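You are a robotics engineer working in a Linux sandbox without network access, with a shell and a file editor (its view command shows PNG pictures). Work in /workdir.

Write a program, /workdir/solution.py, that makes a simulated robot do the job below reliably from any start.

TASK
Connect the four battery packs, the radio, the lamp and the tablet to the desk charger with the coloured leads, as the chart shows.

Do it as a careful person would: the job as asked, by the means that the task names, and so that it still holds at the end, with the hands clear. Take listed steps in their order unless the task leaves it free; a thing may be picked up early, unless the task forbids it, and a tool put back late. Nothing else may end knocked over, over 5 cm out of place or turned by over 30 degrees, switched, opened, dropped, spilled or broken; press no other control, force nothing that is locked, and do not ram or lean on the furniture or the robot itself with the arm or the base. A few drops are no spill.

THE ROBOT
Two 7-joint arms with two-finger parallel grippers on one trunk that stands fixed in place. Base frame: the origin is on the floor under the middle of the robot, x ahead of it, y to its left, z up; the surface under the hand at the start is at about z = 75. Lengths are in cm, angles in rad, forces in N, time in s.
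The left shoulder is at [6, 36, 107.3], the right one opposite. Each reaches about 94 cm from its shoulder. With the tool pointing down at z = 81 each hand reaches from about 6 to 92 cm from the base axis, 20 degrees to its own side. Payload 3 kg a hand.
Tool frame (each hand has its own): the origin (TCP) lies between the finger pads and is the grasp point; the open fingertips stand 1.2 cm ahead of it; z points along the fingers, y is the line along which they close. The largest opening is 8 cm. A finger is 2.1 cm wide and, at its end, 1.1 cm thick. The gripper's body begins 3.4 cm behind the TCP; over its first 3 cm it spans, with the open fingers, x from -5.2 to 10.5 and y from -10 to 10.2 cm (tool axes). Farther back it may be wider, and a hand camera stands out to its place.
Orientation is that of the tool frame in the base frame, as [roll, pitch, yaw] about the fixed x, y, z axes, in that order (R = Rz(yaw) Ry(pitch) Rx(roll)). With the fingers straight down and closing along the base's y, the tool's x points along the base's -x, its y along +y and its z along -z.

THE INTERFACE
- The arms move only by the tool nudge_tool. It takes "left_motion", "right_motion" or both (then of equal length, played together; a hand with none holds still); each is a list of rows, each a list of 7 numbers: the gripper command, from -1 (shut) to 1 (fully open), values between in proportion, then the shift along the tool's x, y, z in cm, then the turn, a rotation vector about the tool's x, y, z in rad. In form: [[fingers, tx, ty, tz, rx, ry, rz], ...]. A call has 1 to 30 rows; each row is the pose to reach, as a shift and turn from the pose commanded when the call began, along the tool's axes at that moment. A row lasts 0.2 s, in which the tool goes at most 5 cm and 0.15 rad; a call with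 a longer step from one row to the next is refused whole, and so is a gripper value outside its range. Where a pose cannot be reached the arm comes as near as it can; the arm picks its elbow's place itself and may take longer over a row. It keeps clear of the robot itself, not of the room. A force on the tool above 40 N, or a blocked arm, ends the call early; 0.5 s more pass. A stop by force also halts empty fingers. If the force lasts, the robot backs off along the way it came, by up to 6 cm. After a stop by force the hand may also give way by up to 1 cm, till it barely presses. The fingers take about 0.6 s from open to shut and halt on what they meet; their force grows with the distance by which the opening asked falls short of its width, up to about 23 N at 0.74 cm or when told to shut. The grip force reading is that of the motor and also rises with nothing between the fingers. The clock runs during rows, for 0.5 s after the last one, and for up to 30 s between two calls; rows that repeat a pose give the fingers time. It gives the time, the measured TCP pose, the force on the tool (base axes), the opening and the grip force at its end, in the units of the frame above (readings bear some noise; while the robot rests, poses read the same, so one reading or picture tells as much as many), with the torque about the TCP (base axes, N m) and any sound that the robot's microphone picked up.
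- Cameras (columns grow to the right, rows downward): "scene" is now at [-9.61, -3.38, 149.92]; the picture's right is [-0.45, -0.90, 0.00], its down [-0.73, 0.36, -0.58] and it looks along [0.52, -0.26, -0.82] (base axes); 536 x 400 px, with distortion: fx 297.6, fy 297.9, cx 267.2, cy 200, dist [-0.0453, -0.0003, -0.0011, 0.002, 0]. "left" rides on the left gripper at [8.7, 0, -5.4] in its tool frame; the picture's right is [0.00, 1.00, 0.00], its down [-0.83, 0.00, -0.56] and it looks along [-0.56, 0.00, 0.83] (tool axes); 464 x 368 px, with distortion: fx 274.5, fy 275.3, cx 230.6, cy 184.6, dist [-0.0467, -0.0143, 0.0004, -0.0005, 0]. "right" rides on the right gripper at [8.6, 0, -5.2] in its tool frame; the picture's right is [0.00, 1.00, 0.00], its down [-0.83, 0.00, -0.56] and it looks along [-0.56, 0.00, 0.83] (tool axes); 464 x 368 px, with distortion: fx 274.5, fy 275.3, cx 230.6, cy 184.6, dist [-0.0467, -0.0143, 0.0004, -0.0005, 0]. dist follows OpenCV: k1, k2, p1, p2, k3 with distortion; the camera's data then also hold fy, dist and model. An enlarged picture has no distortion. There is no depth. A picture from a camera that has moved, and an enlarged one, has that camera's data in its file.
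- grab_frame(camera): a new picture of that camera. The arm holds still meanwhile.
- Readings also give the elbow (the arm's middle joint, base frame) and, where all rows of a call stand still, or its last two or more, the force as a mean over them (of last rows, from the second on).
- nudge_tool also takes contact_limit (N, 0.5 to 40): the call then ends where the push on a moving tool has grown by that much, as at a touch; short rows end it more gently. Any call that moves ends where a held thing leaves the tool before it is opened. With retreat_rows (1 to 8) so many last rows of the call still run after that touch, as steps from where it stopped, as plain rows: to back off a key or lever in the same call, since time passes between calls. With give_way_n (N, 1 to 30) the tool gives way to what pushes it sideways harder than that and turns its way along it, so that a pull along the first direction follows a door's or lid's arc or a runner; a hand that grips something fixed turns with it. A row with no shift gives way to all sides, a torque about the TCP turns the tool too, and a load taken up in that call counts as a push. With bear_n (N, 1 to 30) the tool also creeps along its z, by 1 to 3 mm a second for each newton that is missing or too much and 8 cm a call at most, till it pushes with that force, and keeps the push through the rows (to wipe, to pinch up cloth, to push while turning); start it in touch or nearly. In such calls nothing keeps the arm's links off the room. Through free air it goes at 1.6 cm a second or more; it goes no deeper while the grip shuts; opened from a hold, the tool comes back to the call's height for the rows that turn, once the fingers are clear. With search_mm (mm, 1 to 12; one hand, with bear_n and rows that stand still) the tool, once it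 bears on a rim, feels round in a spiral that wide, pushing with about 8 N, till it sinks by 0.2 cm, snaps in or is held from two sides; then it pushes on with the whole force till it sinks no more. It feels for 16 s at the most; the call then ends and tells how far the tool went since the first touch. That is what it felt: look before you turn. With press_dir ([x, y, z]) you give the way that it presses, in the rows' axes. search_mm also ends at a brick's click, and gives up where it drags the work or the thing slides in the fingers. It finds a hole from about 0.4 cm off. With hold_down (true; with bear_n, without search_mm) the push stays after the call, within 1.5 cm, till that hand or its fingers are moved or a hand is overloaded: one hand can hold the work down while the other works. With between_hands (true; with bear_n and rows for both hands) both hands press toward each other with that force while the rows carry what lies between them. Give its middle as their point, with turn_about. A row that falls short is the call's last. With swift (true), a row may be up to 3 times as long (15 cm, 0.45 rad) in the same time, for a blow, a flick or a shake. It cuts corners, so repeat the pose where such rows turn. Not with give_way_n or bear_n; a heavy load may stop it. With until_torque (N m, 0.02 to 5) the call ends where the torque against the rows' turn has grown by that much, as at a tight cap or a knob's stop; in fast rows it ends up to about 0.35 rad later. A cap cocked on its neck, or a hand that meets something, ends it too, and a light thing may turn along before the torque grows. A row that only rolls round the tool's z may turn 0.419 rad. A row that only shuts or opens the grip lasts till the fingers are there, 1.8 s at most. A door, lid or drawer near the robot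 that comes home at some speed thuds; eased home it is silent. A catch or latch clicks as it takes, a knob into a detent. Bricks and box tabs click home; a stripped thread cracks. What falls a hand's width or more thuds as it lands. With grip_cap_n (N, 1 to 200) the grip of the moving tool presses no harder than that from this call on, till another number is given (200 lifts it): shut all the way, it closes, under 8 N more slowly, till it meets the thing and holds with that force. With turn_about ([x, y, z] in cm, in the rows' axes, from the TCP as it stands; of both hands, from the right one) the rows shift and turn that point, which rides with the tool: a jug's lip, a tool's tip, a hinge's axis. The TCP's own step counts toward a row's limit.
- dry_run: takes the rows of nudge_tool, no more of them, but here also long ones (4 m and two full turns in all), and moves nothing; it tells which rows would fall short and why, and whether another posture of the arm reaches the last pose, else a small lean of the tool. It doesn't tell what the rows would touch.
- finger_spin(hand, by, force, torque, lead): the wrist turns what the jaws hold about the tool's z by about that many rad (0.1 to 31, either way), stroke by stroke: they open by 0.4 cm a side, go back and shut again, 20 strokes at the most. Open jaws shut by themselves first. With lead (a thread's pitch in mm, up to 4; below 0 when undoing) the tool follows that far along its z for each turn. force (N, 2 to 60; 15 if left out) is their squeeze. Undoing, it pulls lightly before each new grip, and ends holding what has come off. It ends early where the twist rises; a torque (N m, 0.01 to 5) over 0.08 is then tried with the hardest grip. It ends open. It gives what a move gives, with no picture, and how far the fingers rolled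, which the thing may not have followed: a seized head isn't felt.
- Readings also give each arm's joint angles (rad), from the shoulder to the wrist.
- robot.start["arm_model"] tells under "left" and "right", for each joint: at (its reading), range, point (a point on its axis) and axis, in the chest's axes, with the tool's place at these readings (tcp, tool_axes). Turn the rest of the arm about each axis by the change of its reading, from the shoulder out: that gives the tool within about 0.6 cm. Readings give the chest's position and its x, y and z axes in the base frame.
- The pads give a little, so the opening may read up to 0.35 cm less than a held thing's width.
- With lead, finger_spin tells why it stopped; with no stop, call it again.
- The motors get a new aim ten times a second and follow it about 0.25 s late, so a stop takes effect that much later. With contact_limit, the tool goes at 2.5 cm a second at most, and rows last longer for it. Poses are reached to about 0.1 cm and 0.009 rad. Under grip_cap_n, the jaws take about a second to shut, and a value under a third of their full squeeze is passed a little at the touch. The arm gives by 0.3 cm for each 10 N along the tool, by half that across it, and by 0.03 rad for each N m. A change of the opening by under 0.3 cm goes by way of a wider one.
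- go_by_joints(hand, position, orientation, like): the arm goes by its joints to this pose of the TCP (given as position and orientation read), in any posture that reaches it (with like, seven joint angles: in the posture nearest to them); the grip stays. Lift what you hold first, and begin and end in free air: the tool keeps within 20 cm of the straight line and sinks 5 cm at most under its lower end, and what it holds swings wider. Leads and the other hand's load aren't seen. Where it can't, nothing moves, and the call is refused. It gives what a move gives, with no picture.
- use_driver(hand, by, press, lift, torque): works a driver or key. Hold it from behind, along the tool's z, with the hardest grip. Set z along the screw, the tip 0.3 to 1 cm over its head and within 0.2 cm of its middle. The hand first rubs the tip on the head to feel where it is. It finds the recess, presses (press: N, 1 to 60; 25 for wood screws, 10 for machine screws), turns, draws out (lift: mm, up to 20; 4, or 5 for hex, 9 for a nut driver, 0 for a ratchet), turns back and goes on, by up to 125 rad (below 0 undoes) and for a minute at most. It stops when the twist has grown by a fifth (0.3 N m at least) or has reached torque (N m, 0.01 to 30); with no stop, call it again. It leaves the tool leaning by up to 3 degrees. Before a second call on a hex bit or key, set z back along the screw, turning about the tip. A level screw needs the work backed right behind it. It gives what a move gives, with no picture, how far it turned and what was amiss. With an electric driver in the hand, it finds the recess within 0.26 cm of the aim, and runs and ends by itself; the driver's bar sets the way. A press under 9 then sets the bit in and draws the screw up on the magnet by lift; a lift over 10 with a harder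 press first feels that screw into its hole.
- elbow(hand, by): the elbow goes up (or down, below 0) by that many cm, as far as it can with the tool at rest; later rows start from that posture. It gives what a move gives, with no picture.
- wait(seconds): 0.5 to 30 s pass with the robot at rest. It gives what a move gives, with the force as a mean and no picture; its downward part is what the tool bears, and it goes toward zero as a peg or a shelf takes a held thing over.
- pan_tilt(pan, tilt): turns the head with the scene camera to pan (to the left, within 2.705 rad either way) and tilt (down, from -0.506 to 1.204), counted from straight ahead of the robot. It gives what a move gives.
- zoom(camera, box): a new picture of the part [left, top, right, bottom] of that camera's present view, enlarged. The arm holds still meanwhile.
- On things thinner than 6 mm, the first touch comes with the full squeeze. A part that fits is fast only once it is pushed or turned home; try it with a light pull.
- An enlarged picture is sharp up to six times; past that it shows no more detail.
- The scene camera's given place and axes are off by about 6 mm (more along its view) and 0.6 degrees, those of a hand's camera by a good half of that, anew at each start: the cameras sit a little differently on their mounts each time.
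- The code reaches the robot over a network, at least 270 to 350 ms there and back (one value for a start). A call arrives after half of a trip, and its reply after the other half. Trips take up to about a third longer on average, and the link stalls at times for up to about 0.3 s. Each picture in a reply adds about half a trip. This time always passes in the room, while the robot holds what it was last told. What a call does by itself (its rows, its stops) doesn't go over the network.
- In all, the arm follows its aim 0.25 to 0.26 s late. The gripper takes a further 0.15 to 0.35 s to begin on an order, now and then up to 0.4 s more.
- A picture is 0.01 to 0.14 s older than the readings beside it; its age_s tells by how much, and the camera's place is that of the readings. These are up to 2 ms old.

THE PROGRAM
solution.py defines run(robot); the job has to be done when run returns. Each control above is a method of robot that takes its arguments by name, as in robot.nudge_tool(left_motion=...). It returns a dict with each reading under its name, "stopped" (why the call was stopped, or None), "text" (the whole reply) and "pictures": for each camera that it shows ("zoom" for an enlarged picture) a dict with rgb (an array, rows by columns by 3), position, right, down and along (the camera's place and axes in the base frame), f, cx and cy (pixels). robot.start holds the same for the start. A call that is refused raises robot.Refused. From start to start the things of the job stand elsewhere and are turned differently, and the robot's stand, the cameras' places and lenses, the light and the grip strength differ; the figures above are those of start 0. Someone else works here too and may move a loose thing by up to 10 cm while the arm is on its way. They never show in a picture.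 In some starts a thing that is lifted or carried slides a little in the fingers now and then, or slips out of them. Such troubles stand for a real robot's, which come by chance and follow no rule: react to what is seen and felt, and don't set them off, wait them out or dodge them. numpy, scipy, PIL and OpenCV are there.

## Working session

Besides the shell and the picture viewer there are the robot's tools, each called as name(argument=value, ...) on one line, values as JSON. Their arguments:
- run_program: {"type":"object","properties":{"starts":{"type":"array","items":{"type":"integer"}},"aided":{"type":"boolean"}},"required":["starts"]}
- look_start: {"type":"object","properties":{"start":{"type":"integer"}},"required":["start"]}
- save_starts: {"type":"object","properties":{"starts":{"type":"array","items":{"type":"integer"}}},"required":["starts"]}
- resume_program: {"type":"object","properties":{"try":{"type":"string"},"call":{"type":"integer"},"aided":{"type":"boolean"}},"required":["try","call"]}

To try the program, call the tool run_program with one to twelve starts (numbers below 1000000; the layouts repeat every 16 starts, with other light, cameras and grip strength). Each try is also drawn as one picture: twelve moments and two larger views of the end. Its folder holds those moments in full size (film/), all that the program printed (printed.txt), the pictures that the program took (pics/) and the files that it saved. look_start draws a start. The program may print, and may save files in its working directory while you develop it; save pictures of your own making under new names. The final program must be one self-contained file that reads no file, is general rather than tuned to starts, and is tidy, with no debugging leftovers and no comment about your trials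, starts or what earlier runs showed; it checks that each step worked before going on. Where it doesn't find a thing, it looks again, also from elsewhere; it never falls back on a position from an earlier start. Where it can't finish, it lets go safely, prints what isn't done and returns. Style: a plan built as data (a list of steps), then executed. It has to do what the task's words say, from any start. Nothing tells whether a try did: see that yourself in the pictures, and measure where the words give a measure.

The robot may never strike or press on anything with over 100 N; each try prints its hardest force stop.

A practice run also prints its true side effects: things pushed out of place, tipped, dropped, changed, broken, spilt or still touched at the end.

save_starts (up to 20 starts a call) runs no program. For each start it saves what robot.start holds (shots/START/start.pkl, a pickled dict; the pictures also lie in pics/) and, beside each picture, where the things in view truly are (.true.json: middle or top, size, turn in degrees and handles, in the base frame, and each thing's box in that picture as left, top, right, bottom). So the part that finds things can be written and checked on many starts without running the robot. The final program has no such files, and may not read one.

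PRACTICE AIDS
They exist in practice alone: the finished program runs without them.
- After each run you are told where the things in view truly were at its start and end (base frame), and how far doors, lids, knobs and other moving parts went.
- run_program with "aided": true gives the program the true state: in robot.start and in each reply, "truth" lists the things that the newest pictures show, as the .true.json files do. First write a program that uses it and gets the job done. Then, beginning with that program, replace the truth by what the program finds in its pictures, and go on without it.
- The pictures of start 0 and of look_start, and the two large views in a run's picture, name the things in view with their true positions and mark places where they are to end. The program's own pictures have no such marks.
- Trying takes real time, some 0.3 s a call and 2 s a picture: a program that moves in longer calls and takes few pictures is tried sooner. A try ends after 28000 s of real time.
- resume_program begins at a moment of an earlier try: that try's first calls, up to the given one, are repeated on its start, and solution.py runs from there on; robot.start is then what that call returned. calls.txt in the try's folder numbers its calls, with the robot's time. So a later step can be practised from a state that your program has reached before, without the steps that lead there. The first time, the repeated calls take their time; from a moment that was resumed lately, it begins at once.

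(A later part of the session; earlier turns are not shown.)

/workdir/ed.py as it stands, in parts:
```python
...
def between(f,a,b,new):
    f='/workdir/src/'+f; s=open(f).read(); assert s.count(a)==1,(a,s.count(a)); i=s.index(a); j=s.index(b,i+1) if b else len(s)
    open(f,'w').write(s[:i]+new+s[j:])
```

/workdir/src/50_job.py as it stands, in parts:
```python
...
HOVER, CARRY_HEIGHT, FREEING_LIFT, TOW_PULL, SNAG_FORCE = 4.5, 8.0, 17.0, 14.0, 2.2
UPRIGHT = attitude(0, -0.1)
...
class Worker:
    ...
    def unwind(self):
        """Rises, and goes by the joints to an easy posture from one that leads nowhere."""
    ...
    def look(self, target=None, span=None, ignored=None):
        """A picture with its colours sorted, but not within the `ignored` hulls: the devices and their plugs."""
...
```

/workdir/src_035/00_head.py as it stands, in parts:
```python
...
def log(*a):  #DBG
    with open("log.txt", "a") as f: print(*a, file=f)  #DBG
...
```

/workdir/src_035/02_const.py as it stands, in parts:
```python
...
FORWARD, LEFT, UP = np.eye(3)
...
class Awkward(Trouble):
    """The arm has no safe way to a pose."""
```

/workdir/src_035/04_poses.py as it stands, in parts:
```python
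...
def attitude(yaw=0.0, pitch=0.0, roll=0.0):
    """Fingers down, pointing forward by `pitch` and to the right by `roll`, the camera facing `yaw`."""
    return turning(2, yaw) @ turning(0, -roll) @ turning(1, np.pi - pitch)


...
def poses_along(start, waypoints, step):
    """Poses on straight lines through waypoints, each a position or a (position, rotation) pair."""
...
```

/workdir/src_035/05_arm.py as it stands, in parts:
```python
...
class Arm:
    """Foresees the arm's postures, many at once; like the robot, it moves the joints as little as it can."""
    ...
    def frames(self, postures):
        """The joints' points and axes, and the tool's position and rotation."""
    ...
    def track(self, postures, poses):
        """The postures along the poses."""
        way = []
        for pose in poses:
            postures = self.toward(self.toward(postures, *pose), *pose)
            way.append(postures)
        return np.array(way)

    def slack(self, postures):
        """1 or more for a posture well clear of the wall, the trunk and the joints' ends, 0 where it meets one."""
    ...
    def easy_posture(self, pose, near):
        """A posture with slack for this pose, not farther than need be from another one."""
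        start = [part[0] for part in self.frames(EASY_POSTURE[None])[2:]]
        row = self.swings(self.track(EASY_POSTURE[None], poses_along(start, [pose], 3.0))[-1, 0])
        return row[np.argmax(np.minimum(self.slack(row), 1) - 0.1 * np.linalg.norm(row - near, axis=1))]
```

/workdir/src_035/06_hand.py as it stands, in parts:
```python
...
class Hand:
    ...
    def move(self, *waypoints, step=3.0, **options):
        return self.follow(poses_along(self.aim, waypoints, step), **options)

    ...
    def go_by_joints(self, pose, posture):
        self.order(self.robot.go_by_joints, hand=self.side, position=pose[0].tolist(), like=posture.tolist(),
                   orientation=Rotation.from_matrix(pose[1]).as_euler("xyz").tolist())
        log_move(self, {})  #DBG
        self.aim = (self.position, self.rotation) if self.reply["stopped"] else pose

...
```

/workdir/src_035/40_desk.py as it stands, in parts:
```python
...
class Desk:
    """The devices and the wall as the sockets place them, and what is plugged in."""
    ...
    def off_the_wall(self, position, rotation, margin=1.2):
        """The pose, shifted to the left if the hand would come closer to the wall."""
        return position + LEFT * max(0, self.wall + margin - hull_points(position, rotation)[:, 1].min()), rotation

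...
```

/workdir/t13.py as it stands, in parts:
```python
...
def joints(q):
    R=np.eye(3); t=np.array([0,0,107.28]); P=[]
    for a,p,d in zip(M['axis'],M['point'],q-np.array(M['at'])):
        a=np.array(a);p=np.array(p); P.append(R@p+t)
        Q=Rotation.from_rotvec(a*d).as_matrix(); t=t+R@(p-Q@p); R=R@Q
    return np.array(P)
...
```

```bash
cd /workdir && cat dev.py | head -30; for f in runs/025_start129 runs/027_start140 runs/028_start177 runs/032_start220 runs/033_start236 runs/036_start6; do grep "DESK" $f/log.txt | head -1 | cut -c1-100; grep -B4 "^UNWIND" $f/log.txt | cut -c1-170; done; cat src/00_head.py
```

```text
import glob,pickle,re,sys,json,time
for f in sorted(glob.glob('/workdir/src/*.py')): exec(compile(open(f).read(),f,'exec'))
np.set_printoptions(precision=3,suppress=True,linewidth=200)
def L(s,n,run='009'): return list(pickle.load(open(f'runs/{run}_start{s}/{n}.pkl','rb'))['pictures'].values())[0]
def rough(s): return [float(x) for x in re.search(r'ROUGH (\S+) (\S+)',open(f'runs/009_start{s}/printed.txt').read()).groups()]
S9=(0,2,5,7,8,10,13,14)
def draw(v,plugs,k=2,gain=1.5):
    im=cv2.resize(np.clip(v.rgb*gain,0,255).astype(np.uint8)[...,::-1],None,fx=k,fy=k,interpolation=cv2.INTER_CUBIC)
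    for p in plugs:
        h=cv2.convexHull(((v.project(p.corners())+.5)*k-.5).round().astype(np.int32)); cv2.polylines(im,[h],True,(255,255,255),1)
        u=(v.project(p.point(1.5))*k).astype(int); cv2.putText(im,f'{p.kind[0]}{p.match:.2f}',(int(u[0])-20,int(u[1])+8),0,.45,(0,255,255),1)
    return im
def picfile(d,n): return [f for f in sorted(glob.glob(f'runs/{d}/pics/*.png'),key=lambda f:int(f.split('/')[-1].split('_')[0])) if '/000_' not in f][n]
def V(d,n):
    p,m,h=pickle.load(open(f'runs/{d}/pics.pkl','rb'))[n]
    return View(dict(p,rgb=cv2.imread(picfile(d,n))[...,::-1]),m,h)
def state(s):
    d=f'runs/0{19 if s<8 else 20}_start{s}'
    w=Worker.__new__(Worker); w.desk=Desk(pickle.load(open(d+'/desk.pkl','rb'))[1]); st,leads=pickle.load(open(d+'/state.pkl','rb'))
    w.desk.leads={c:np.pad(l,((0,0),(0,max(0,w.desk.table.shape[1]-l.shape[1]))))[:,:w.desk.table.shape[1]] for c,l in leads.items()}; w.lying={}; w.colour_of={}; w.partner={}; w.misses=0; w.held=None
    for k,(c,kind,f,a,m) in st.items(): w.lying[k]=Plug(c,kind,f,a); w.lying[k].match=m
    for colour,(port,device) in {'red': ('port 4', 'pack 3'), 'orange': ('port A', 'lamp'), 'yellow': ('port 3', 'pack 4'), 'green': ('port C', 'tablet'), 'blue': ('port 2', 'pack 1'), 'purple': ('port B', 'radio'), 'black': ('port 1', 'pack 2')}.items():
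        w.colour_of.update({port: colour, device: colour}); w.partner.update({port: device, device: port}); w.desk.expect_loop(colour,(port,device))
    return w
BGR={'red':(0,0,220),'orange':(0,130,255),'yellow':(0,210,230),'green':(0,160,0),'blue':(220,80,0),'purple':(200,0,150),'black':(0,0,0)}
def mapimg(w,k=0.5):
    d=w.desk; im=np.full((*d.table.shape[:2],3),235.,np.float32)
    for c in COLOURS[::-1]: a=d.leads[c][...,None]; im=im*(1-a)+a*np.array(BGR[c])
    im=np.pad(im,((0,12),(0,0),(0,0)),constant_values=180).astype(np.uint8)
    for s,p in d.sockets.items(): cv2.circle(im,(int((p[1]-d.table[0,0,1])*10),im.shape[0]-7),6,BGR[w.colour_of[s]],-1)
DESK [ 0.1  -0.   -0.49 -0.    0.   -0.  ] 56.39071416262206 74.9474493117852 [[ 56.37  56.38  56.39
    touch off [-0.11  0.06 -0.01]
    952s close_on [32.81 -9.63 76.52] [ 0.73 -0.    0.35] err [-0.11  0.06 -0.01] F [0.3, -0.3, 0.5] w 1.01 q [0.9, 0.4, -0.1, 2.9, -0.0, -0.5, 0.1]  
    954s pick [32.89 -9.73 78.4 ] [ 0.73 -0.    0.35] err [-0.03 -0.04  0.07] F [-0.5, 0.0, -0.4] w 1.01 q [0.9, 0.4, -0.1, 2.9, -0.0, -0.5, 0.1]  
    swing 0 -0.63 [34.   -9.69 82.95]
UNWIND
DESK [ 0.17  0.01  0.1  -0.    0.    0.01] 56.50682371328378 74.99020815462909 [[ 56.51  56.5   56.5
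    140s let_go [ 35.89 -42.6   78.59] [-0.   0.   0.2] err [ 0.08  0.03 -0.09] F [-0.9, -0.1, -0.1] w 2.08 q [1.2, 0.4, -1.0, 2.8, 1.9, 0.3, -1.7]  
STEP slide_back port 4 red misses 0
    142s look_down [ 35.84 -42.56  82.9 ] [-0.   0.   0.2] err [ 0.03  0.07 -0.09] F [0.1, 0.6, -0.3] w 2.08 q [1.3, 0.0, -1.2, 2.9, 1.5, -0.0, -1.4]  
    swing 2 0.06 [ 35.81 -42.63  82.99]
UNWIND
DESK [ 0.14 -0.44 -0.32 -0.    0.   -0.  ] 56.4311642185922 74.95452309174837 [[ 56.43  56.42  56.42
TROUBLE the plug stands on its side
STEP slide_back tablet green misses 1
    1161s look_down [ 32.26 -32.51  82.98] [ 0.82  0.   -0.  ] err [-0.06 -0.03  0.03] F [-0.2, 0.5, -0.1] w 2.28 q [-0.9, -1.0, 1.6, 3.0, 1.5, 1.0, -1.6]  
    swing 0 0.11 [ 34.   -32.48  82.95]
UNWIND
DESK [ 0.43 -0.15 -0.02 -0.   -0.01 -0.  ] 56.52614305321187 75.04201308604223 [[ 56.52  56.53  56.5
    157s let_go [ 35.8  -42.54  78.67] [0.  0.  0.2] err [-0.03  0.   -0.1 ] F [-0.8, -0.5, 0.0] w 2.08 q [1.2, 0.4, -1.0, 2.8, 1.9, 0.4, -1.7]  
STEP slide_back port 4 red misses 0
    159s look_down [ 35.9  -42.57  83.03] [0.  0.  0.2] err [ 0.07 -0.03 -0.01] F [0.4, 0.1, -0.4] w 2.08 q [1.3, -0.0, -1.2, 3.0, 1.4, -0.0, -1.3]  
    swing 1 -0.21 [ 35.83 -42.54  83.04]
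UNWIND
DESK [-0.24  0.02  0.61 -0.    0.01  0.  ] 56.488867612386144 75.06418248984873 [[ 56.5   56.5   56.
    160s let_go [ 35.81 -42.55  78.68] [-0.    0.    0.19] err [ 0.03  0.08 -0.05] F [-0.1, 0.0, -0.5] w 2.1 q [1.2, 0.4, -1.0, 2.8, 1.9, 0.3, -1.7]  
STEP slide_back pack 3 red misses 0
    162s look_down [ 35.82 -42.58  82.92] [0.   0.   0.19] err [ 0.04  0.05 -0.14] F [0.0, 0.2, 0.8] w 2.1 q [1.2, -0.0, -1.1, 3.0, 1.2, -0.0, -1.2]  
    swing 8 0.09 [ 35.78 -42.63  83.06]
UNWIND
DESK [ 0.18 -0.08  0.1   0.    0.   -0.01] 61.440759231959305 75.01411900720174 [[ 61.43  61.43  61.
=========== released
    212s run [ 27.25 -12.97  86.88] [ 1.5 -0.  -0. ] err [-0.19  0.01 -0.03] F [0.7, 0.2, 0.0] w 2.99 q [2.9, 0.7, -1.7, 2.9, 1.2, 0.8, -1.4]  
STEP deliver radio purple misses 0
    swing 0 0.01 [ 34.   -12.98  86.91]
UNWIND
--
    433s close_on [ 34.21 -28.24  77.21] [1.57 0.28 0.48] err [ 0.03 -0.05 -0.01] F [1.1, 0.1, -0.2] w 0.78 q [1.6, 0.5, -1.2, 2.9, 2.1, 0.9, -3.2]  
UNTWIST
    435s turn_over [ 34.16 -28.26  78.98] [1.57 0.28 0.48] err [-0.02 -0.07 -0.04] F [-0.6, 0.3, -0.2] w 0.78 q [1.7, 0.4, -1.3, 3.0, 2.1, 0.8, -3.2]  
    swing 0 -0.01 [ 34.18 -28.19  83.01]
UNWIND
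--
TROUBLE the plug stands on its side
STEP deliver radio purple misses 4
    454s look_down [ 35.25 -28.7   83.01] [1.56 0.33 0.47] err [ 0.01  0.05 -0.  ] F [0.0, 0.3, 0.1] w 2.19 q [1.3, -0.1, -1.1, 2.9, 2.0, 0.3, -3.4]  ['hardest press of b
    swing 0 -0.44 [ 35.24 -28.75  83.01]
UNWIND
"""Connects the packs, the radio, the lamp and the tablet to the desk charger, as the chart shows.

The right hand's camera finds the sockets, reads the chart and finds the plugs. The plan is a list of
steps, one for each plug. Lengths are in cm, angles in rad, and places are in the base frame.
"""

import contextlib
import copy
import functools
import itertools
import re
from collections import namedtuple

import cv2
import numpy as np
from scipy import ndimage
from scipy.optimize import least_squares
from scipy.sparse.csgraph import dijkstra
from scipy.spatial import cKDTree
from scipy.spatial.transform import Rotation
import pickle, time, traceback, sys  #DBG
np.set_printoptions(precision=2, suppress=True, linewidth=200)  #DBG
PICS = []; LIMIT = 2600  #DBG
def log(*a):  #DBG
    with open("log.txt", "a") as f: print(*a, file=f)  #DBG
def keep(name, thing):  #DBG
    with open(name + ".pkl", "wb") as f: pickle.dump(thing, f)  #DBG
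def log_picture(v):  #DBG
    PICS.append(({k: x for k, x in v.picture.items() if k != "rgb"}, v.mount, v.hidden)); keep("pics", PICS)  #DBG
    log("    PIC", len(PICS) - 1, traceback.extract_stack()[-3].name)  #DBG
def log_move(h, options):  #DBG
    r = h.reply; s = h.side; h.calls = getattr(h, "calls", 0) + 1  #DBG
    who = [f.name for f in traceback.extract_stack()[:-2] if f.name not in ("move", "shift", "play", "follow", "travel", "<genexpr>", "grip")][-1]  #DBG
    if r["time_s"] > LIMIT: log("ABORT"); raise SystemExit  #DBG
    extra = [l[:200] for l in r["text"].split("\n") if not l.startswith(("left_", "right_", "chest", "head ", "head_", "time_s", "stopped in", "stops so")) and "allow a turn" not in l]  #DBG
    e = Rotation.from_matrix(h.rotation @ np.diag([-1., 1, -1])).as_euler("ZXY") * [1, -1, -1]  #DBG
    log(f"    {r['time_s']:.0f}s {who}", h.position, e, "err", h.position - h.aim[0], "F", h.force.round(1).tolist(), "w", h.width, "q", np.round(r[s + "_joint angles"], 1).tolist(), (r["stopped"] or "")[:110], extra or "")  #DBG
```

```bash
cd /workdir && cat > t48.py <<'EOF'
exec(open('dev.py').read())
cases=[(129,'025',[32.89,-9.73,78.4],[.73,0,.35],[0.9,0.4,-0.1,2.9,-0.0,-0.5,0.1]),
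(140,'027',[35.84,-42.56,82.9],[0,0,.2],[1.3,0.0,-1.2,2.9,1.5,-0.0,-1.4]),
(177,'028',[32.26,-32.51,82.98],[.82,0,0],[-0.9,-1.0,1.6,3.0,1.5,1.0,-1.6]),
(220,'032',[35.9,-42.57,83.03],[0,0,.2],[1.3,-0.0,-1.2,3.0,1.4,-0.0,-1.3]),
(6,'036',[27.25,-12.97,86.88],[1.5,0,0],[2.9,0.7,-1.7,2.9,1.2,0.8,-1.4]),
(6,'036',[34.16,-28.26,78.98],[1.57,.28,.48],[1.7,0.4,-1.3,3.0,2.1,0.8,-3.2]),
(6,'036',[35.25,-28.7,83.01],[1.56,.33,.47],[1.3,-0.1,-1.1,2.9,2.0,0.3,-3.4])]
for s,r,p,e,q in cases:
    st=pickle.load(open(f'shots/{s%16}/start.pkl','rb')); arm=Arm(st,'right'); desk=Desk(pickle.load(open(f'runs/{r}_start{s}/desk.pkl','rb'))[1]); arm.wall=desk.wall
    pose=np.array(p),attitude(e[0],e[2],e[1]); q=arm.track(np.array([q]),[pose]*3)[-1]
    print('case',s,p,e,q[0].round(2),'slack',arm.slack(q).round(2),'wall',round(desk.wall,1))
    def show(name,wps):
        way=arm.track(q,poses_along(pose,wps,2.0))[:,0]; pts,ax=arm.frames(way)[:2]
        print('   ',name,'slack',arm.slack(way).round(1),'elbow',(pts[:,3,1]-6*np.abs(ax[:,3,1])-7-arm.wall).min().round(1),'q4',way[:,3].max().round(2))
    show('up    ',[np.array([max(34,p[0]),p[1],93.])])
    for z in (87,93):
        show(f'diag{z}',[pose[0]+2*UP,np.array([desk.face-13,p[1],z])])
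        show(f'turn{z}',[pose[0]+2*UP,(np.array([desk.face-13,p[1],z]),UPRIGHT)])
    show('out,up',[np.array([p[0],p[1],max(p[2],80)]),np.array([desk.face-13,p[1],max(p[2],83)]),np.array([desk.face-13,p[1],90])])
EOF
python t48.py
```

```text
case 129 [32.89, -9.73, 78.4] [0.73, 0, 0.35] [ 0.88  0.36 -0.1   2.91 -0.03 -0.48  0.09] slack [-1.36] wall -69.5
    up     slack [-1.2 -1.  -0.8 -0.6 -0.3 -0.   0.2  0.4] elbow 25.2 q4 2.98
    diag87 slack [-1.2 -1.  -0.9 -0.7 -0.6 -0.4 -0.3 -0.1] elbow 25.0 q4 2.94
    turn87 slack [-1.2 -0.8 -0.4 -0.1  0.2  0.6  0.9  1.2  1.5  1.7] elbow 29.0 q4 2.94
    diag93 slack [-1.2 -1.  -0.8 -0.6 -0.4 -0.3 -0.3  0.1  0.3  0.4] elbow 24.5 q4 2.94
    turn93 slack [-1.2 -0.7 -0.3  0.1  0.5  0.9  1.2  1.6  1.9  2.2] elbow 25.9 q4 2.94
    out,up slack [-1.2 -1.1 -1.  -0.9 -0.7 -0.6 -0.5 -0.3 -0.2 -0.   0.1] elbow 24.6 q4 2.93
case 140 [35.84, -42.56, 82.9] [0, 0, 0.2] [ 1.29  0.01 -1.21  2.94  1.45 -0.01 -1.37] slack [-0.02] wall -69.6
    up     slack [-0.1 -0.5 -0.6 -0.6 -0.6 -0.6] elbow 20.0 q4 3.13
    diag87 slack [-0.   0.1  0.1  0.3  0.4] elbow 20.0 q4 3.01
    turn87 slack [-0.   0.3  0.2  1.   1.6] elbow 20.0 q4 3.01
    diag93 slack [-0.  -0.1 -0.2  0.1  0.3  0.5  0.7] elbow 20.1 q4 3.06
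    turn93 slack [-0.   0.1  0.   0.5  0.9  1.3  1.7] elbow 20.1 q4 3.04
    out,up slack [-0.   0.2  0.4  0.6  0.7  0.6  0.7  1.   1.1] elbow 21.8 q4 2.94
case 177 [32.26, -32.51, 82.98] [0.82, 0, 0] [-0.94 -0.99  1.61  3.    1.52  1.   -1.6 ] slack [0.04] wall -69.6
    up     slack [0.  0.1 0.1 0.1 0.1 0.2] elbow 48.8 q4 3.01
    diag87 slack [-0.   0.3  0.6  0.9  1.2  1.5  1.5] elbow 49.6 q4 3.02
    turn87 slack [-0.   0.3  0.5  0.7  0.9  1.2  1.4  1.4  1.3  1.3] elbow 49.6 q4 3.02
    diag93 slack [-0.   0.3  0.5  0.8  1.   1.2  1.4  1.4] elbow 49.6 q4 3.02
    turn93 slack [-0.   0.2  0.5  0.7  0.9  1.1  1.3  1.3  1.3  1.3] elbow 49.6 q4 3.02
    out,up slack [0.  0.4 0.7 1.  1.3 1.4 1.4 1.4 1.4 1.4 1.4] elbow 50.5 q4 3.0
case 220 [35.9, -42.57, 83.03] [0, 0, 0.2] [ 1.33 -0.03 -1.26  2.96  1.35 -0.04 -1.28] slack [-0.12] wall -69.5
    up     slack [-0.1 -1.6 -0.6 -0.6 -0.6] elbow 15.3 q4 3.29
    diag87 slack [-0.1 -0.5  0.1  0.3  0.4] elbow 15.3 q4 3.11
    turn87 slack [-0.1 -1.1  0.4  1.   1.6] elbow 15.3 q4 3.2
    diag93 slack [-0.1 -1.  -0.1  0.1  0.3  0.5  0.7] elbow 15.3 q4 3.19
    turn93 slack [-0.1 -1.5  0.1  0.5  0.9  1.3  1.7] elbow 15.3 q4 3.27
    out,up slack [-0.1  0.3  0.6  0.7  0.9  0.8  0.8  1.1  1.1] elbow 20.4 q4 2.96
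case 6 [27.25, -12.97, 86.88] [1.5, 0, 0] [ 2.87  0.73 -1.75  2.9   1.15  0.8  -1.44] slack [-0.01] wall -64.6
    up     slack [0.  0.1 0.1 0.2 0.3] elbow 32.6 q4 2.88
    diag87 slack [-0.1  0.   0.2  0.4  0.6  0.7  0.9  1.1  1.3  1.4  1.6  1.7] elbow 31.1 q4 2.9
    turn87 slack [-0.1  0.   0.1  0.3  0.4  0.5  0.7  0.8  0.9  1.   1.1  1.2  1.3  1.4  1.5  1.6  1.7] elbow 31.1 q4 2.9
    diag93 slack [-0.1  0.   0.2  0.3  0.4  0.6  0.7  0.8  1.   1.1  1.3  1.4] elbow 31.1 q4 2.9
    turn93 slack [-0.1 -0.   0.1  0.2  0.3  0.4  0.5  0.7  0.8  0.9  1.   1.1  1.2  1.3  1.4  1.4  1.5] elbow 31.1 q4 2.9
    out,up slack [-0.   0.2  0.3  0.5  0.7  0.8  1.   1.1  1.3  1.4  1.6  1.7  1.6  1.6] elbow 32.5 q4 2.9
case 6 [34.16, -28.26, 78.98] [1.57, 0.28, 0.48] [ 1.67  0.42 -1.31  2.95  2.07  0.82 -3.2 ] slack [0.26] wall -64.6
    up     slack [ 0.2  0.1 -0.1 -0.3 -0.4 -0.6 -0.7 -0.8] elbow 26.3 q4 3.12
    diag87 slack [0.2 0.5 0.7 0.9 1.1 1.3 1.5 1.7 1.9] elbow 26.6 q4 2.97
    turn87 slack [0.2 0.4 0.5 0.7 0.8 0.9 1.  0.9 0.9 0.9 1.1 1.2 1.4 1.7 1.8 1.8 1.9 1.9 2. ] elbow 26.4 q4 2.97
    diag93 slack [0.2 0.4 0.5 0.6 0.8 0.9 1.1 1.2 1.3 1.3 1.4] elbow 26.6 q4 2.97
    turn93 slack [0.2 0.3 0.4 0.6 0.6 0.7 0.8 0.8 0.9 1.  1.1 1.2 1.3 1.3 1.4 1.5 1.5 1.6 1.7] elbow 26.9 q4 2.97
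    out,up slack [0.2 0.5 0.8 1.  1.2 1.4 1.5 1.6 1.7 1.7 1.9 1.9 1.7] elbow 28.5 q4 2.96
case 6 [35.25, -28.7, 83.01] [1.56, 0.33, 0.47] [ 1.3  -0.15 -1.09  2.93  1.99  0.29 -3.41] slack [0.54] wall -64.6
    up     slack [ 0.4 -0.2 -0.6 -1.9 -2. ] elbow -8.7 q4 2.98
    diag87 slack [0.4 0.4 0.5 0.6 0.7 1.  1.2 1.5] elbow 7.8 q4 2.94
    turn87 slack [ 0.4  0.3  0.2  0.1  0.  -0.1 -0.5  0.1  0.   0.1  0.3  0.4  0.6  0.8  1.   1.2  1.3  1.5  1.7] elbow 7.8 q4 2.94
    diag93 slack [0.4 0.2 0.1 0.1 0.3 0.5 0.6 0.7 0.8] elbow 4.7 q4 2.94
    turn93 slack [ 0.4  0.2  0.1 -0.1 -0.4 -0.8 -1.1 -1.3 -1.5 -1.7 -1.8 -2.  -2.2 -2.3 -2.5 -2.7 -2.8 -3.  -3.1] elbow 4.2 q4 2.94
    out,up slack [0.5 0.7 0.9 1.  1.1 1.2 1.3 1.4 1.5 1.5 1.2 0.8] elbow 11.5 q4 2.93
```

```bash
cd /workdir && cat > e11.py <<'EOF'
from ed import *
between('50_job.py', '    def unwind(self):', '    def look(self, target=None', '''    def unwind(self):
        """Leaves a posture that leads nowhere: first out to where the arm has room, then up, then by the joints."""
        hand, desk = self.hand, self.desk
        log("UNWIND")  #DBG
        (x, y, z), rotation = hand.aim
        out = desk.off_the_wall(np.array([desk.face - 13, y, max(z, desk.top + CARRY_HEIGHT)]), rotation)[0]
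        if not hand.move(np.array([x, y, max(z, desk.top + 4)]), out, np.r_[out[:2], desk.top + 16], step=1.5):
            raise Awkward("the hand can't rise")
        pose = desk.off_the_wall(np.array([desk.face - 15, y, desk.top + 18]), UPRIGHT, 5.0)
        hand.go_by_joints(pose, hand.arm.easy_posture(pose, hand.joints))

''')
EOF
python e11.py && python build.py && cat src/02_const.py src/10_view.py src/15_colours.py src/20_sockets.py src/25_survey.py
```

```text
2028 lines
PORTS = ("port 1", "port 2", "port 3", "port 4", "port A", "port B", "port C")
DEVICES = ("pack 1", "pack 2", "pack 3", "pack 4", "radio", "lamp", "tablet")
PLUG_FOR = {**dict.fromkeys(PORTS[:4] + DEVICES[:4], "round"),
            **dict.fromkeys(PORTS[4:], "flat"), **dict.fromkeys(DEVICES[4:], "small")}
TABLE = 75.0
FORWARD, LEFT, UP = np.eye(3)


class Trouble(Exception):
    """Something didn't work out as it should."""


class Awkward(Trouble):
    """The arm has no safe way to a pose."""
# ---------------------------------------------------------------- pictures

class View:
    """A picture with its camera; `mount` corrects its given place and axes, `hidden` are hulls to ignore."""

    def __init__(self, picture, mount, hidden):
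        self.picture, self.hidden = picture, hidden
        self.rgb = np.asarray(picture["rgb"], np.float32)
        self.focal = np.array([picture["f"], picture.get("fy", picture["f"])], float)
        self.centre = np.array([picture["cx"], picture["cy"]], float)
        dist = picture.get("dist")
        self.dist = np.zeros(5) if dist is None else np.asarray(dist, float)
        self.set_mount(mount)

    def set_mount(self, mount):
        self.mount = mount  #DBG
        axes = np.array([self.picture[k] for k in ("right", "down", "along")], float).T
        self.position = np.asarray(self.picture["position"], float) + axes @ mount[:3]
        self.axes = axes @ Rotation.from_rotvec(mount[3:6]).as_matrix()

    def project(self, points):
        q = (np.asarray(points, float) - self.position) @ self.axes
        depth = np.maximum(q[..., 2], 0.5)
        x, y = q[..., 0] / depth, q[..., 1] / depth
        k1, k2, p1, p2, k3 = self.dist
        r2 = np.minimum(x * x + y * y, 1.6)
        gain = 1 + r2 * (k1 + r2 * (k2 + r2 * k3))
        xd = x * gain + 2 * p1 * x * y + p2 * (r2 + 2 * x * x)
        yd = y * gain + 2 * p2 * x * y + p1 * (r2 + 2 * y * y)
        return np.stack([xd, yd], -1) * self.focal + self.centre

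    def rays(self, pixels):
        matrix = np.array([[self.focal[0], 0, self.centre[0]], [0, self.focal[1], self.centre[1]], [0, 0, 1]])
        xy = cv2.undistortPoints(np.asarray(pixels, float).reshape(-1, 1, 2), matrix, self.dist)[:, 0]
        return np.c_[xy, np.ones(len(xy))] @ self.axes.T

    def on_plane(self, pixels, axis, value):
        """Where the pixels' rays meet the plane `coordinate[axis] == value`."""
        rays = self.rays(pixels)
        return self.position + rays * ((value - self.position[axis]) / rays[:, axis])[:, None]

    def sample(self, points, image=None):
        """The picture (or an image of its size) at a grid of points, and which of them are in it."""
        image = self.rgb if image is None else image
        uv = self.project(points).astype(np.float32)
        height, width = image.shape[:2]
        inside = (uv[..., 0] >= 0) & (uv[..., 0] <= width - 1) & (uv[..., 1] >= 0) & (uv[..., 1] <= height - 1)
        return cv2.remap(image, uv[..., 0], uv[..., 1], cv2.INTER_LINEAR, borderMode=cv2.BORDER_REPLICATE), inside

    def mask_of(self, hulls):
        mask = np.zeros(self.rgb.shape[:2], np.float32)
        for corners in hulls:
            if ((corners - self.position) @ self.axes[:, 2]).min() > 1:
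                cv2.fillConvexPoly(mask, cv2.convexHull(self.project(corners).round().astype(np.int32)), 1.0)
        return mask

    def sort_colours(self, tint, table):
        """Works out the colour masks; `tint` is the table's colour in this camera, `table` are points on it."""
        self.blocked = self.mask_of(self.hidden)
        shade, seen = self.sample(table)
        shade = shade[seen & (self.sample(table, self.blocked)[0] == 0)] / tint
        brightness = np.percentile(shade.min(-1), 70) if len(shade) > 20 else 0.7
        white = tint * np.clip(brightness, 0.3, 2.0)
        self.masks = colour_masks(cv2.GaussianBlur(self.rgb, (0, 0), 0.6), white)
        for mask in self.masks.values():
            mask *= 1 - self.blocked
        self.coloured = sum(self.masks[colour] for colour in HUES)
        return self

    def doubt_around(self, plug):
        """Hides what misleads about a held plug: its own cable beside it, and its top where that mirrors the room."""
        own = self.masks[plug.colour]
        size = int((plug.height - 0.15) * self.focal[0] / np.linalg.norm(plug.middle - self.position)) | 1
        solid = (ndimage.grey_closing(own, size // 4) > 0.4).astype(np.uint8)
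        thick = cv2.morphologyEx(solid, cv2.MORPH_OPEN, cv2.getStructuringElement(cv2.MORPH_ELLIPSE, (size, size)))
        cable = ndimage.binary_dilation(ndimage.binary_erosion(solid > thick, iterations=size // 10), iterations=size // 5)
        top = grid([-plug.length, 0.1], [-plug.width / 2, plug.width / 2], [plug.height / 2 - 0.2, plug.height / 2])
        glare = self.mask_of([plug.front + top.reshape(-1, 3) @ plug.axes.T]) * (own < 0.8)
        self.blocked = np.max([self.blocked, glare, cable * (1 - self.mask_of([plug.corners(-0.1)]))], 0)
        return self

    def without(self, plug):
        """A copy of this view in which that plug is hidden."""
        view = copy.copy(self)
        view.blocked = np.maximum(self.blocked, self.mask_of([plug.corners(), plug.parts()[1][0]]))
        return view

    def others(self, colour):
        """Where leads of another colour are; black ones are left out, as shadows look like them."""
        return np.minimum(self.coloured - (0 if colour == "black" else self.masks[colour]), 1)

    def covered(self, colour):
        """Where something of this colour may be hidden."""
        return np.maximum(self.others(colour), self.blocked)


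def peaks(score, floor, size):
    rows, cols = np.nonzero((score == ndimage.maximum_filter(score, size)) & (score > floor))
    return sorted(zip(rows, cols), key=lambda at: -score[at])
# ---------------------------------------------------------------- colours

# hue, how far it may be off (degrees), full saturation
HUES = {"red": (0, 11, 0.7), "orange": (22, 11, 0.7), "yellow": (45, 12, 0.7),
        "green": (127, 40, 0.48), "blue": (217, 18, 0.65), "purple": (254, 18, 0.45)}
COLOURS = (*HUES, "black")


def colour_masks(rgb, white):
    """For each lead colour, how much of each pixel (0 to 1) has it; `white` is the light background's colour."""
    red, green, blue = np.moveaxis(rgb / np.asarray(white, np.float32), -1, 0)
    warm, fresh = red - (green + blue) / 2, (green - blue) * 0.866
    value = np.maximum(np.maximum(red, green), blue)
    hue, chroma = np.degrees(np.arctan2(fresh, warm)), np.hypot(warm, fresh)
    saturation = chroma / (value + 0.05)
    masks = {}
    for colour, (middle, reach, full) in HUES.items():
        off = np.abs((hue - middle + 180) % 360 - 180)
        masks[colour] = (np.clip((saturation / full - 0.2) / 0.6, 0, 1) * np.clip((reach - off) / 4 + 0.5, 0, 1)
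                         * np.clip((chroma - 0.05) / 0.05, 0, 1))
    masks["black"] = np.clip((0.52 - value) / 0.24, 0, 1) * np.clip((0.13 - chroma) / 0.05, 0, 1)
    return masks
# ---------------------------------------------------------------- sockets

SOCKET_OPENINGS = {"round": (0.62, 0.62), "flat": (1.32, 0.54), "small": (0.93, 0.37)}
FACE_STEP = 0.025


def socket_filters(kind):
    """Averaging kernels for the four sides of a socket's light rim and three parts of its dark inside."""
    width, height = SOCKET_OPENINGS[kind]
    y, z = np.meshgrid(np.arange(-36, 37) * FACE_STEP, np.arange(-20, 21) * FACE_STEP, indexing="ij")
    if kind == "round":
        outside, sideways = np.hypot(y, z) - width / 2, np.abs(y) > np.abs(z)
    else:
        beyond_y, beyond_z = np.abs(y) - width / 2, np.abs(z) - height / 2
        outside, sideways = np.maximum(beyond_y, beyond_z), beyond_y > beyond_z
    rim, inside = (outside > 0.01) & (outside < 0.09), outside < -0.06
    third = (width - 0.12) / 6
    rims = [rim & sideways & (y > 0), rim & sideways & (y < 0), rim & ~sideways & (z > 0), rim & ~sideways & (z < 0)]
    insides = [inside & (y > third), inside & (y < -third), inside & (np.abs(y) <= third)]
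    edge = np.exp(-((outside - 0.05) / 0.04) ** 2) - np.exp(-((outside + 0.05) / 0.04) ** 2)
    return [[(m / m.sum()).astype(np.float32) for m in part] for part in (rims, insides)] + [edge - edge.mean()]


def spot_sockets(view, face_x, y_range, z_range):
    """The sockets that one picture shows on the upright plane through the devices' faces."""
    ys, zs = np.arange(*y_range, FACE_STEP), np.arange(*z_range, FACE_STEP)
    ys = ys[view.sample(grid(face_x, ys, zs[[0, -1]]))[1].any(1) & (np.abs(ys - view.position[1]) < 28)]
    if len(ys) < 100:
        return []
    face, seen = view.sample(grid(face_x, ys, zs))
    seen = ndimage.minimum_filter(seen, (73, 41), mode="constant")
    light = np.log(face.mean(-1) + 6)
    found = []
    for kind in SOCKET_OPENINGS:
        rims, insides, edge = socket_filters(kind)
        score = (np.min([cv2.filter2D(light, -1, k) for k in rims], 0)
                 - np.max([cv2.filter2D(light, -1, k) for k in insides], 0)) * seen
        sharp = cv2.filter2D(light, -1, edge.astype(np.float32))
        for i, j in peaks(score, 0.18, 25):
            near = sharp[i - 4:i + 5, j - 4:j + 5]
            di, dj = ndimage.center_of_mass(np.maximum(near - 0.8 * near.max(), 0) + 1e-9)
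            point = np.array([face_x, ys[i] + (di - 4) * FACE_STEP, zs[j] + (dj - 4) * FACE_STEP])
            around = np.concatenate([face[i - 36:i - 30, j - 8:j + 9], face[i + 31:i + 37, j - 8:j + 9]])
            found.append({"kind": kind, "score": score[i, j], "point": point, "view": view,
                          "pixel": view.project(point), "face": np.median(around, (0, 1))})
    found.sort(key=lambda s: -s["score"])
    return [s for n, s in enumerate(found) if all(np.linalg.norm(s["point"] - t["point"]) > 0.9 for t in found[:n])]
def group_sightings(sightings, scatter):
    """Sightings of one socket each, at most `scatter` apart, from left to right; all sockets lie at one height."""
    heights, scores = np.array([[s["point"][2], s["score"]] for s in sightings]).T
    row = max(heights, key=lambda z: scores[np.abs(heights - z) < 0.35].sum())
    groups = []
    for sighting in sorted(sightings, key=lambda s: -s["score"]):
        if abs(sighting["point"][2] - row) < 0.7:
            group = next((g for g in groups if abs(g[0]["point"][1] - sighting["point"][1]) < 1.3), None)
            if group is None:
                groups.append([sighting])
            elif group[0]["kind"] == sighting["kind"] and np.linalg.norm(group[0]["point"] - sighting["point"]) < scatter:
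                group.append(sighting)
    return sorted((g for g in groups if len(g) > 1 and g[0]["score"] > 0.28), key=lambda g: -g[0]["point"][1])


def calibrate(groups, mount):
    """The camera's mount and the sockets' places that explain all sightings best."""
    by_view = {}
    for number, group in enumerate(groups):
        for sighting in group:
            by_view.setdefault(sighting["view"], []).append((number, sighting["pixel"]))

    def misfit(unknowns):
        places = unknowns[6:].reshape(-1, 3)
        parts = [unknowns[:3] / 0.8, unknowns[3:6] / 0.012, (places[:, 0] - places[:, 0].mean()) / 0.1]
        for view, seen in by_view.items():
            view.set_mount(unknowns[:6])
            points, pixels = places[[n for n, _ in seen]], np.array([p for _, p in seen])
            distance = np.linalg.norm(points - view.position, axis=1)[:, None]
            parts.append(((view.project(points) - pixels) / view.focal * distance).ravel() / 0.02)
        return np.concatenate(parts)

    unknowns = np.r_[mount, np.ravel([np.mean([s["point"] for s in g], 0) for g in groups])]
    scale = np.r_[[0.1] * 3, [0.005] * 3, [0.1] * 3 * len(groups)]
    for loss in ("soft_l1", "cauchy"):
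        fit = least_squares(misfit, unknowns, loss=loss, x_scale=scale)
        unknowns = fit.x
    log("calibrate", (unknowns[:6] * [1, 1, 1, 1000, 1000, 1000]), "sd", np.sqrt(np.diag(np.linalg.inv(fit.jac.T @ fit.jac)))[[0, 1, 2, 6, 7, 8]], "res", np.percentile(np.abs(misfit(unknowns)[6 + len(groups):]), [50, 90, 100]) * 0.02)  #DBG
    misfit(unknowns)
    return unknowns[:6], unknowns[6:].reshape(-1, 3)


def name_sockets(groups, places):
    """Names by kind, order and the colour of the face around them; None unless all stand out clearly."""
    counts = {"pack": 4, "port": 4, "usb": 3, "radio": 1, "lamp": 1, "tablet": 1}
    found = {owner: [] for owner in counts}
    faces = [np.median([s["face"] for s in group], 0) for group in groups]
    for group, place, face in zip(groups, places, faces):
        if group[0]["kind"] == "round":
            owner = "pack" if face[2] > 1.5 * face[0] else "port"
        elif group[0]["kind"] == "flat":
            owner = "usb"
        elif face[0] > 1.6 * face[2]:
            owner = "radio"
        else:
            owner = "lamp" if face.mean() < 0.5 * np.max(np.mean(faces, 1)) else "tablet"
        found[owner].append((sum(s["score"] for s in group), place))
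    log("sockets", {k: len(v) for k, v in found.items()}, [len(g) for g in groups], [round(float(g[0]["score"]), 2) for g in groups])  #DBG
    chosen = []
    for owner, count in counts.items():
        ranked = sorted(found[owner], key=lambda socket: -socket[0])
        if len(ranked) < count or len(ranked) > count and ranked[count][0] > 0.6 * ranked[count - 1][0]:
            return None
        row = sorted((place for _, place in ranked[:count]), key=lambda place: -place[1])
        if count > 1 and np.ptp(np.diff(row, axis=0)[:, 1]) > 0.3:
            return None
        chosen += row
    return dict(zip(DEVICES[:4] + PORTS + DEVICES[4:], chosen))


def find_packs(view):
    """The middle of the blue battery packs' front edge, roughly; None if they aren't in the picture."""
    red, green, blue = np.moveaxis(view.rgb, -1, 0)
    mask = ((blue > 1.5 * red) & (blue > 1.3 * green) & (blue > 35)).astype(np.uint8)
    mask = cv2.morphologyEx(mask, cv2.MORPH_OPEN, np.ones((3, 3)))
    mask = cv2.morphologyEx(mask, cv2.MORPH_CLOSE, np.ones((9, 9)))
    _, labels, stats, _ = cv2.connectedComponentsWithStats(mask)
    for label in 1 + np.argsort(-stats[1:, cv2.CC_STAT_AREA])[:3]:
        rows, cols = np.nonzero(labels == label)
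        points = view.on_plane(np.c_[cols, rows], 2, TABLE + 0.5)
        front = np.percentile(points[:, 0], 3)
        right, left = np.percentile(points[points[:, 0] < front + 2.5, 1], [3, 97])
        if 10 < left - right < 16 and rows.min() > 3:
            return np.array([front - 0.3, (left + right) / 2, TABLE])
    return None


# ---------------------------------------------------------------- chart

def chart_row(masks, colours_at):
    """The seven colours of a row from left to right; black takes the place that the others leave."""
    order = sorted(colours_at, key=lambda colour: colours_at[colour][0])
    spots = np.array([colours_at[colour] for colour in order])
    gaps = np.diff(spots[:, 0])
    pitch = np.median(gaps)
    if np.ptp(spots[:, 1]) > 0.8 * pitch or gaps.min() < 0.7 * pitch or gaps.max() > 2.4 * pitch:
        return None
    free = np.nonzero(gaps > 1.5 * pitch)[0] + 1
    if len(free) == 0:
        darkness = ndimage.uniform_filter(masks["black"], int(pitch))
        first, last = ndimage.map_coordinates(darkness, (spots[[0, -1]] + [(-pitch, 0), (pitch, 0)]).T, order=0)
        free = [0] * int(first > 3 * last + 0.01) + [len(order)] * int(last > 3 * first + 0.01)
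    return order[:free[0]] + ["black"] + order[free[0]:] if len(free) == 1 else None


def read_chart(view, middle):
    """{colour: (port, device)} from the chart, whose upper row is the ports and lower row the devices."""
    step = 0.1
    sheet, seen = view.sample(grid(middle[0], middle[1] + np.arange(28, -28, -step), middle[2] + np.arange(16, -12, -step)))
    light = sheet[seen].mean(-1)
    masks = colour_masks(sheet * seen[..., None] + 255.0 * ~seen[..., None],
                         np.median(sheet[seen][light >= np.percentile(light, 70)], 0))
    upper, lower = {}, {}
    for colour in HUES:
        mask = masks[colour] > 0.35
        labels, count = ndimage.label(ndimage.binary_dilation(mask, iterations=12))
        if count == 0:
            return None
        across, down = np.nonzero(mask & (labels == 1 + np.argmax(ndimage.sum(mask, labels, range(1, count + 1)))))
        top, bottom = np.percentile(down, [0.5, 99.5])
        if (bottom - top) * step < 9:
            return None
        for row, chosen in ((upper, down < top + 2.3 / step), (lower, down > bottom - 3.2 / step)):
            row[colour] = np.array([np.percentile(at[chosen], [4, 96]).mean() for at in (across, down)])
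    upper, lower = chart_row(masks, upper), chart_row(masks, lower)
    if upper is None or lower is None or set(upper[:4]) != set(lower[:4]):
        return None
    return {colour: (PORTS[upper.index(colour)], DEVICES[lower.index(colour)]) for colour in COLOURS}
```

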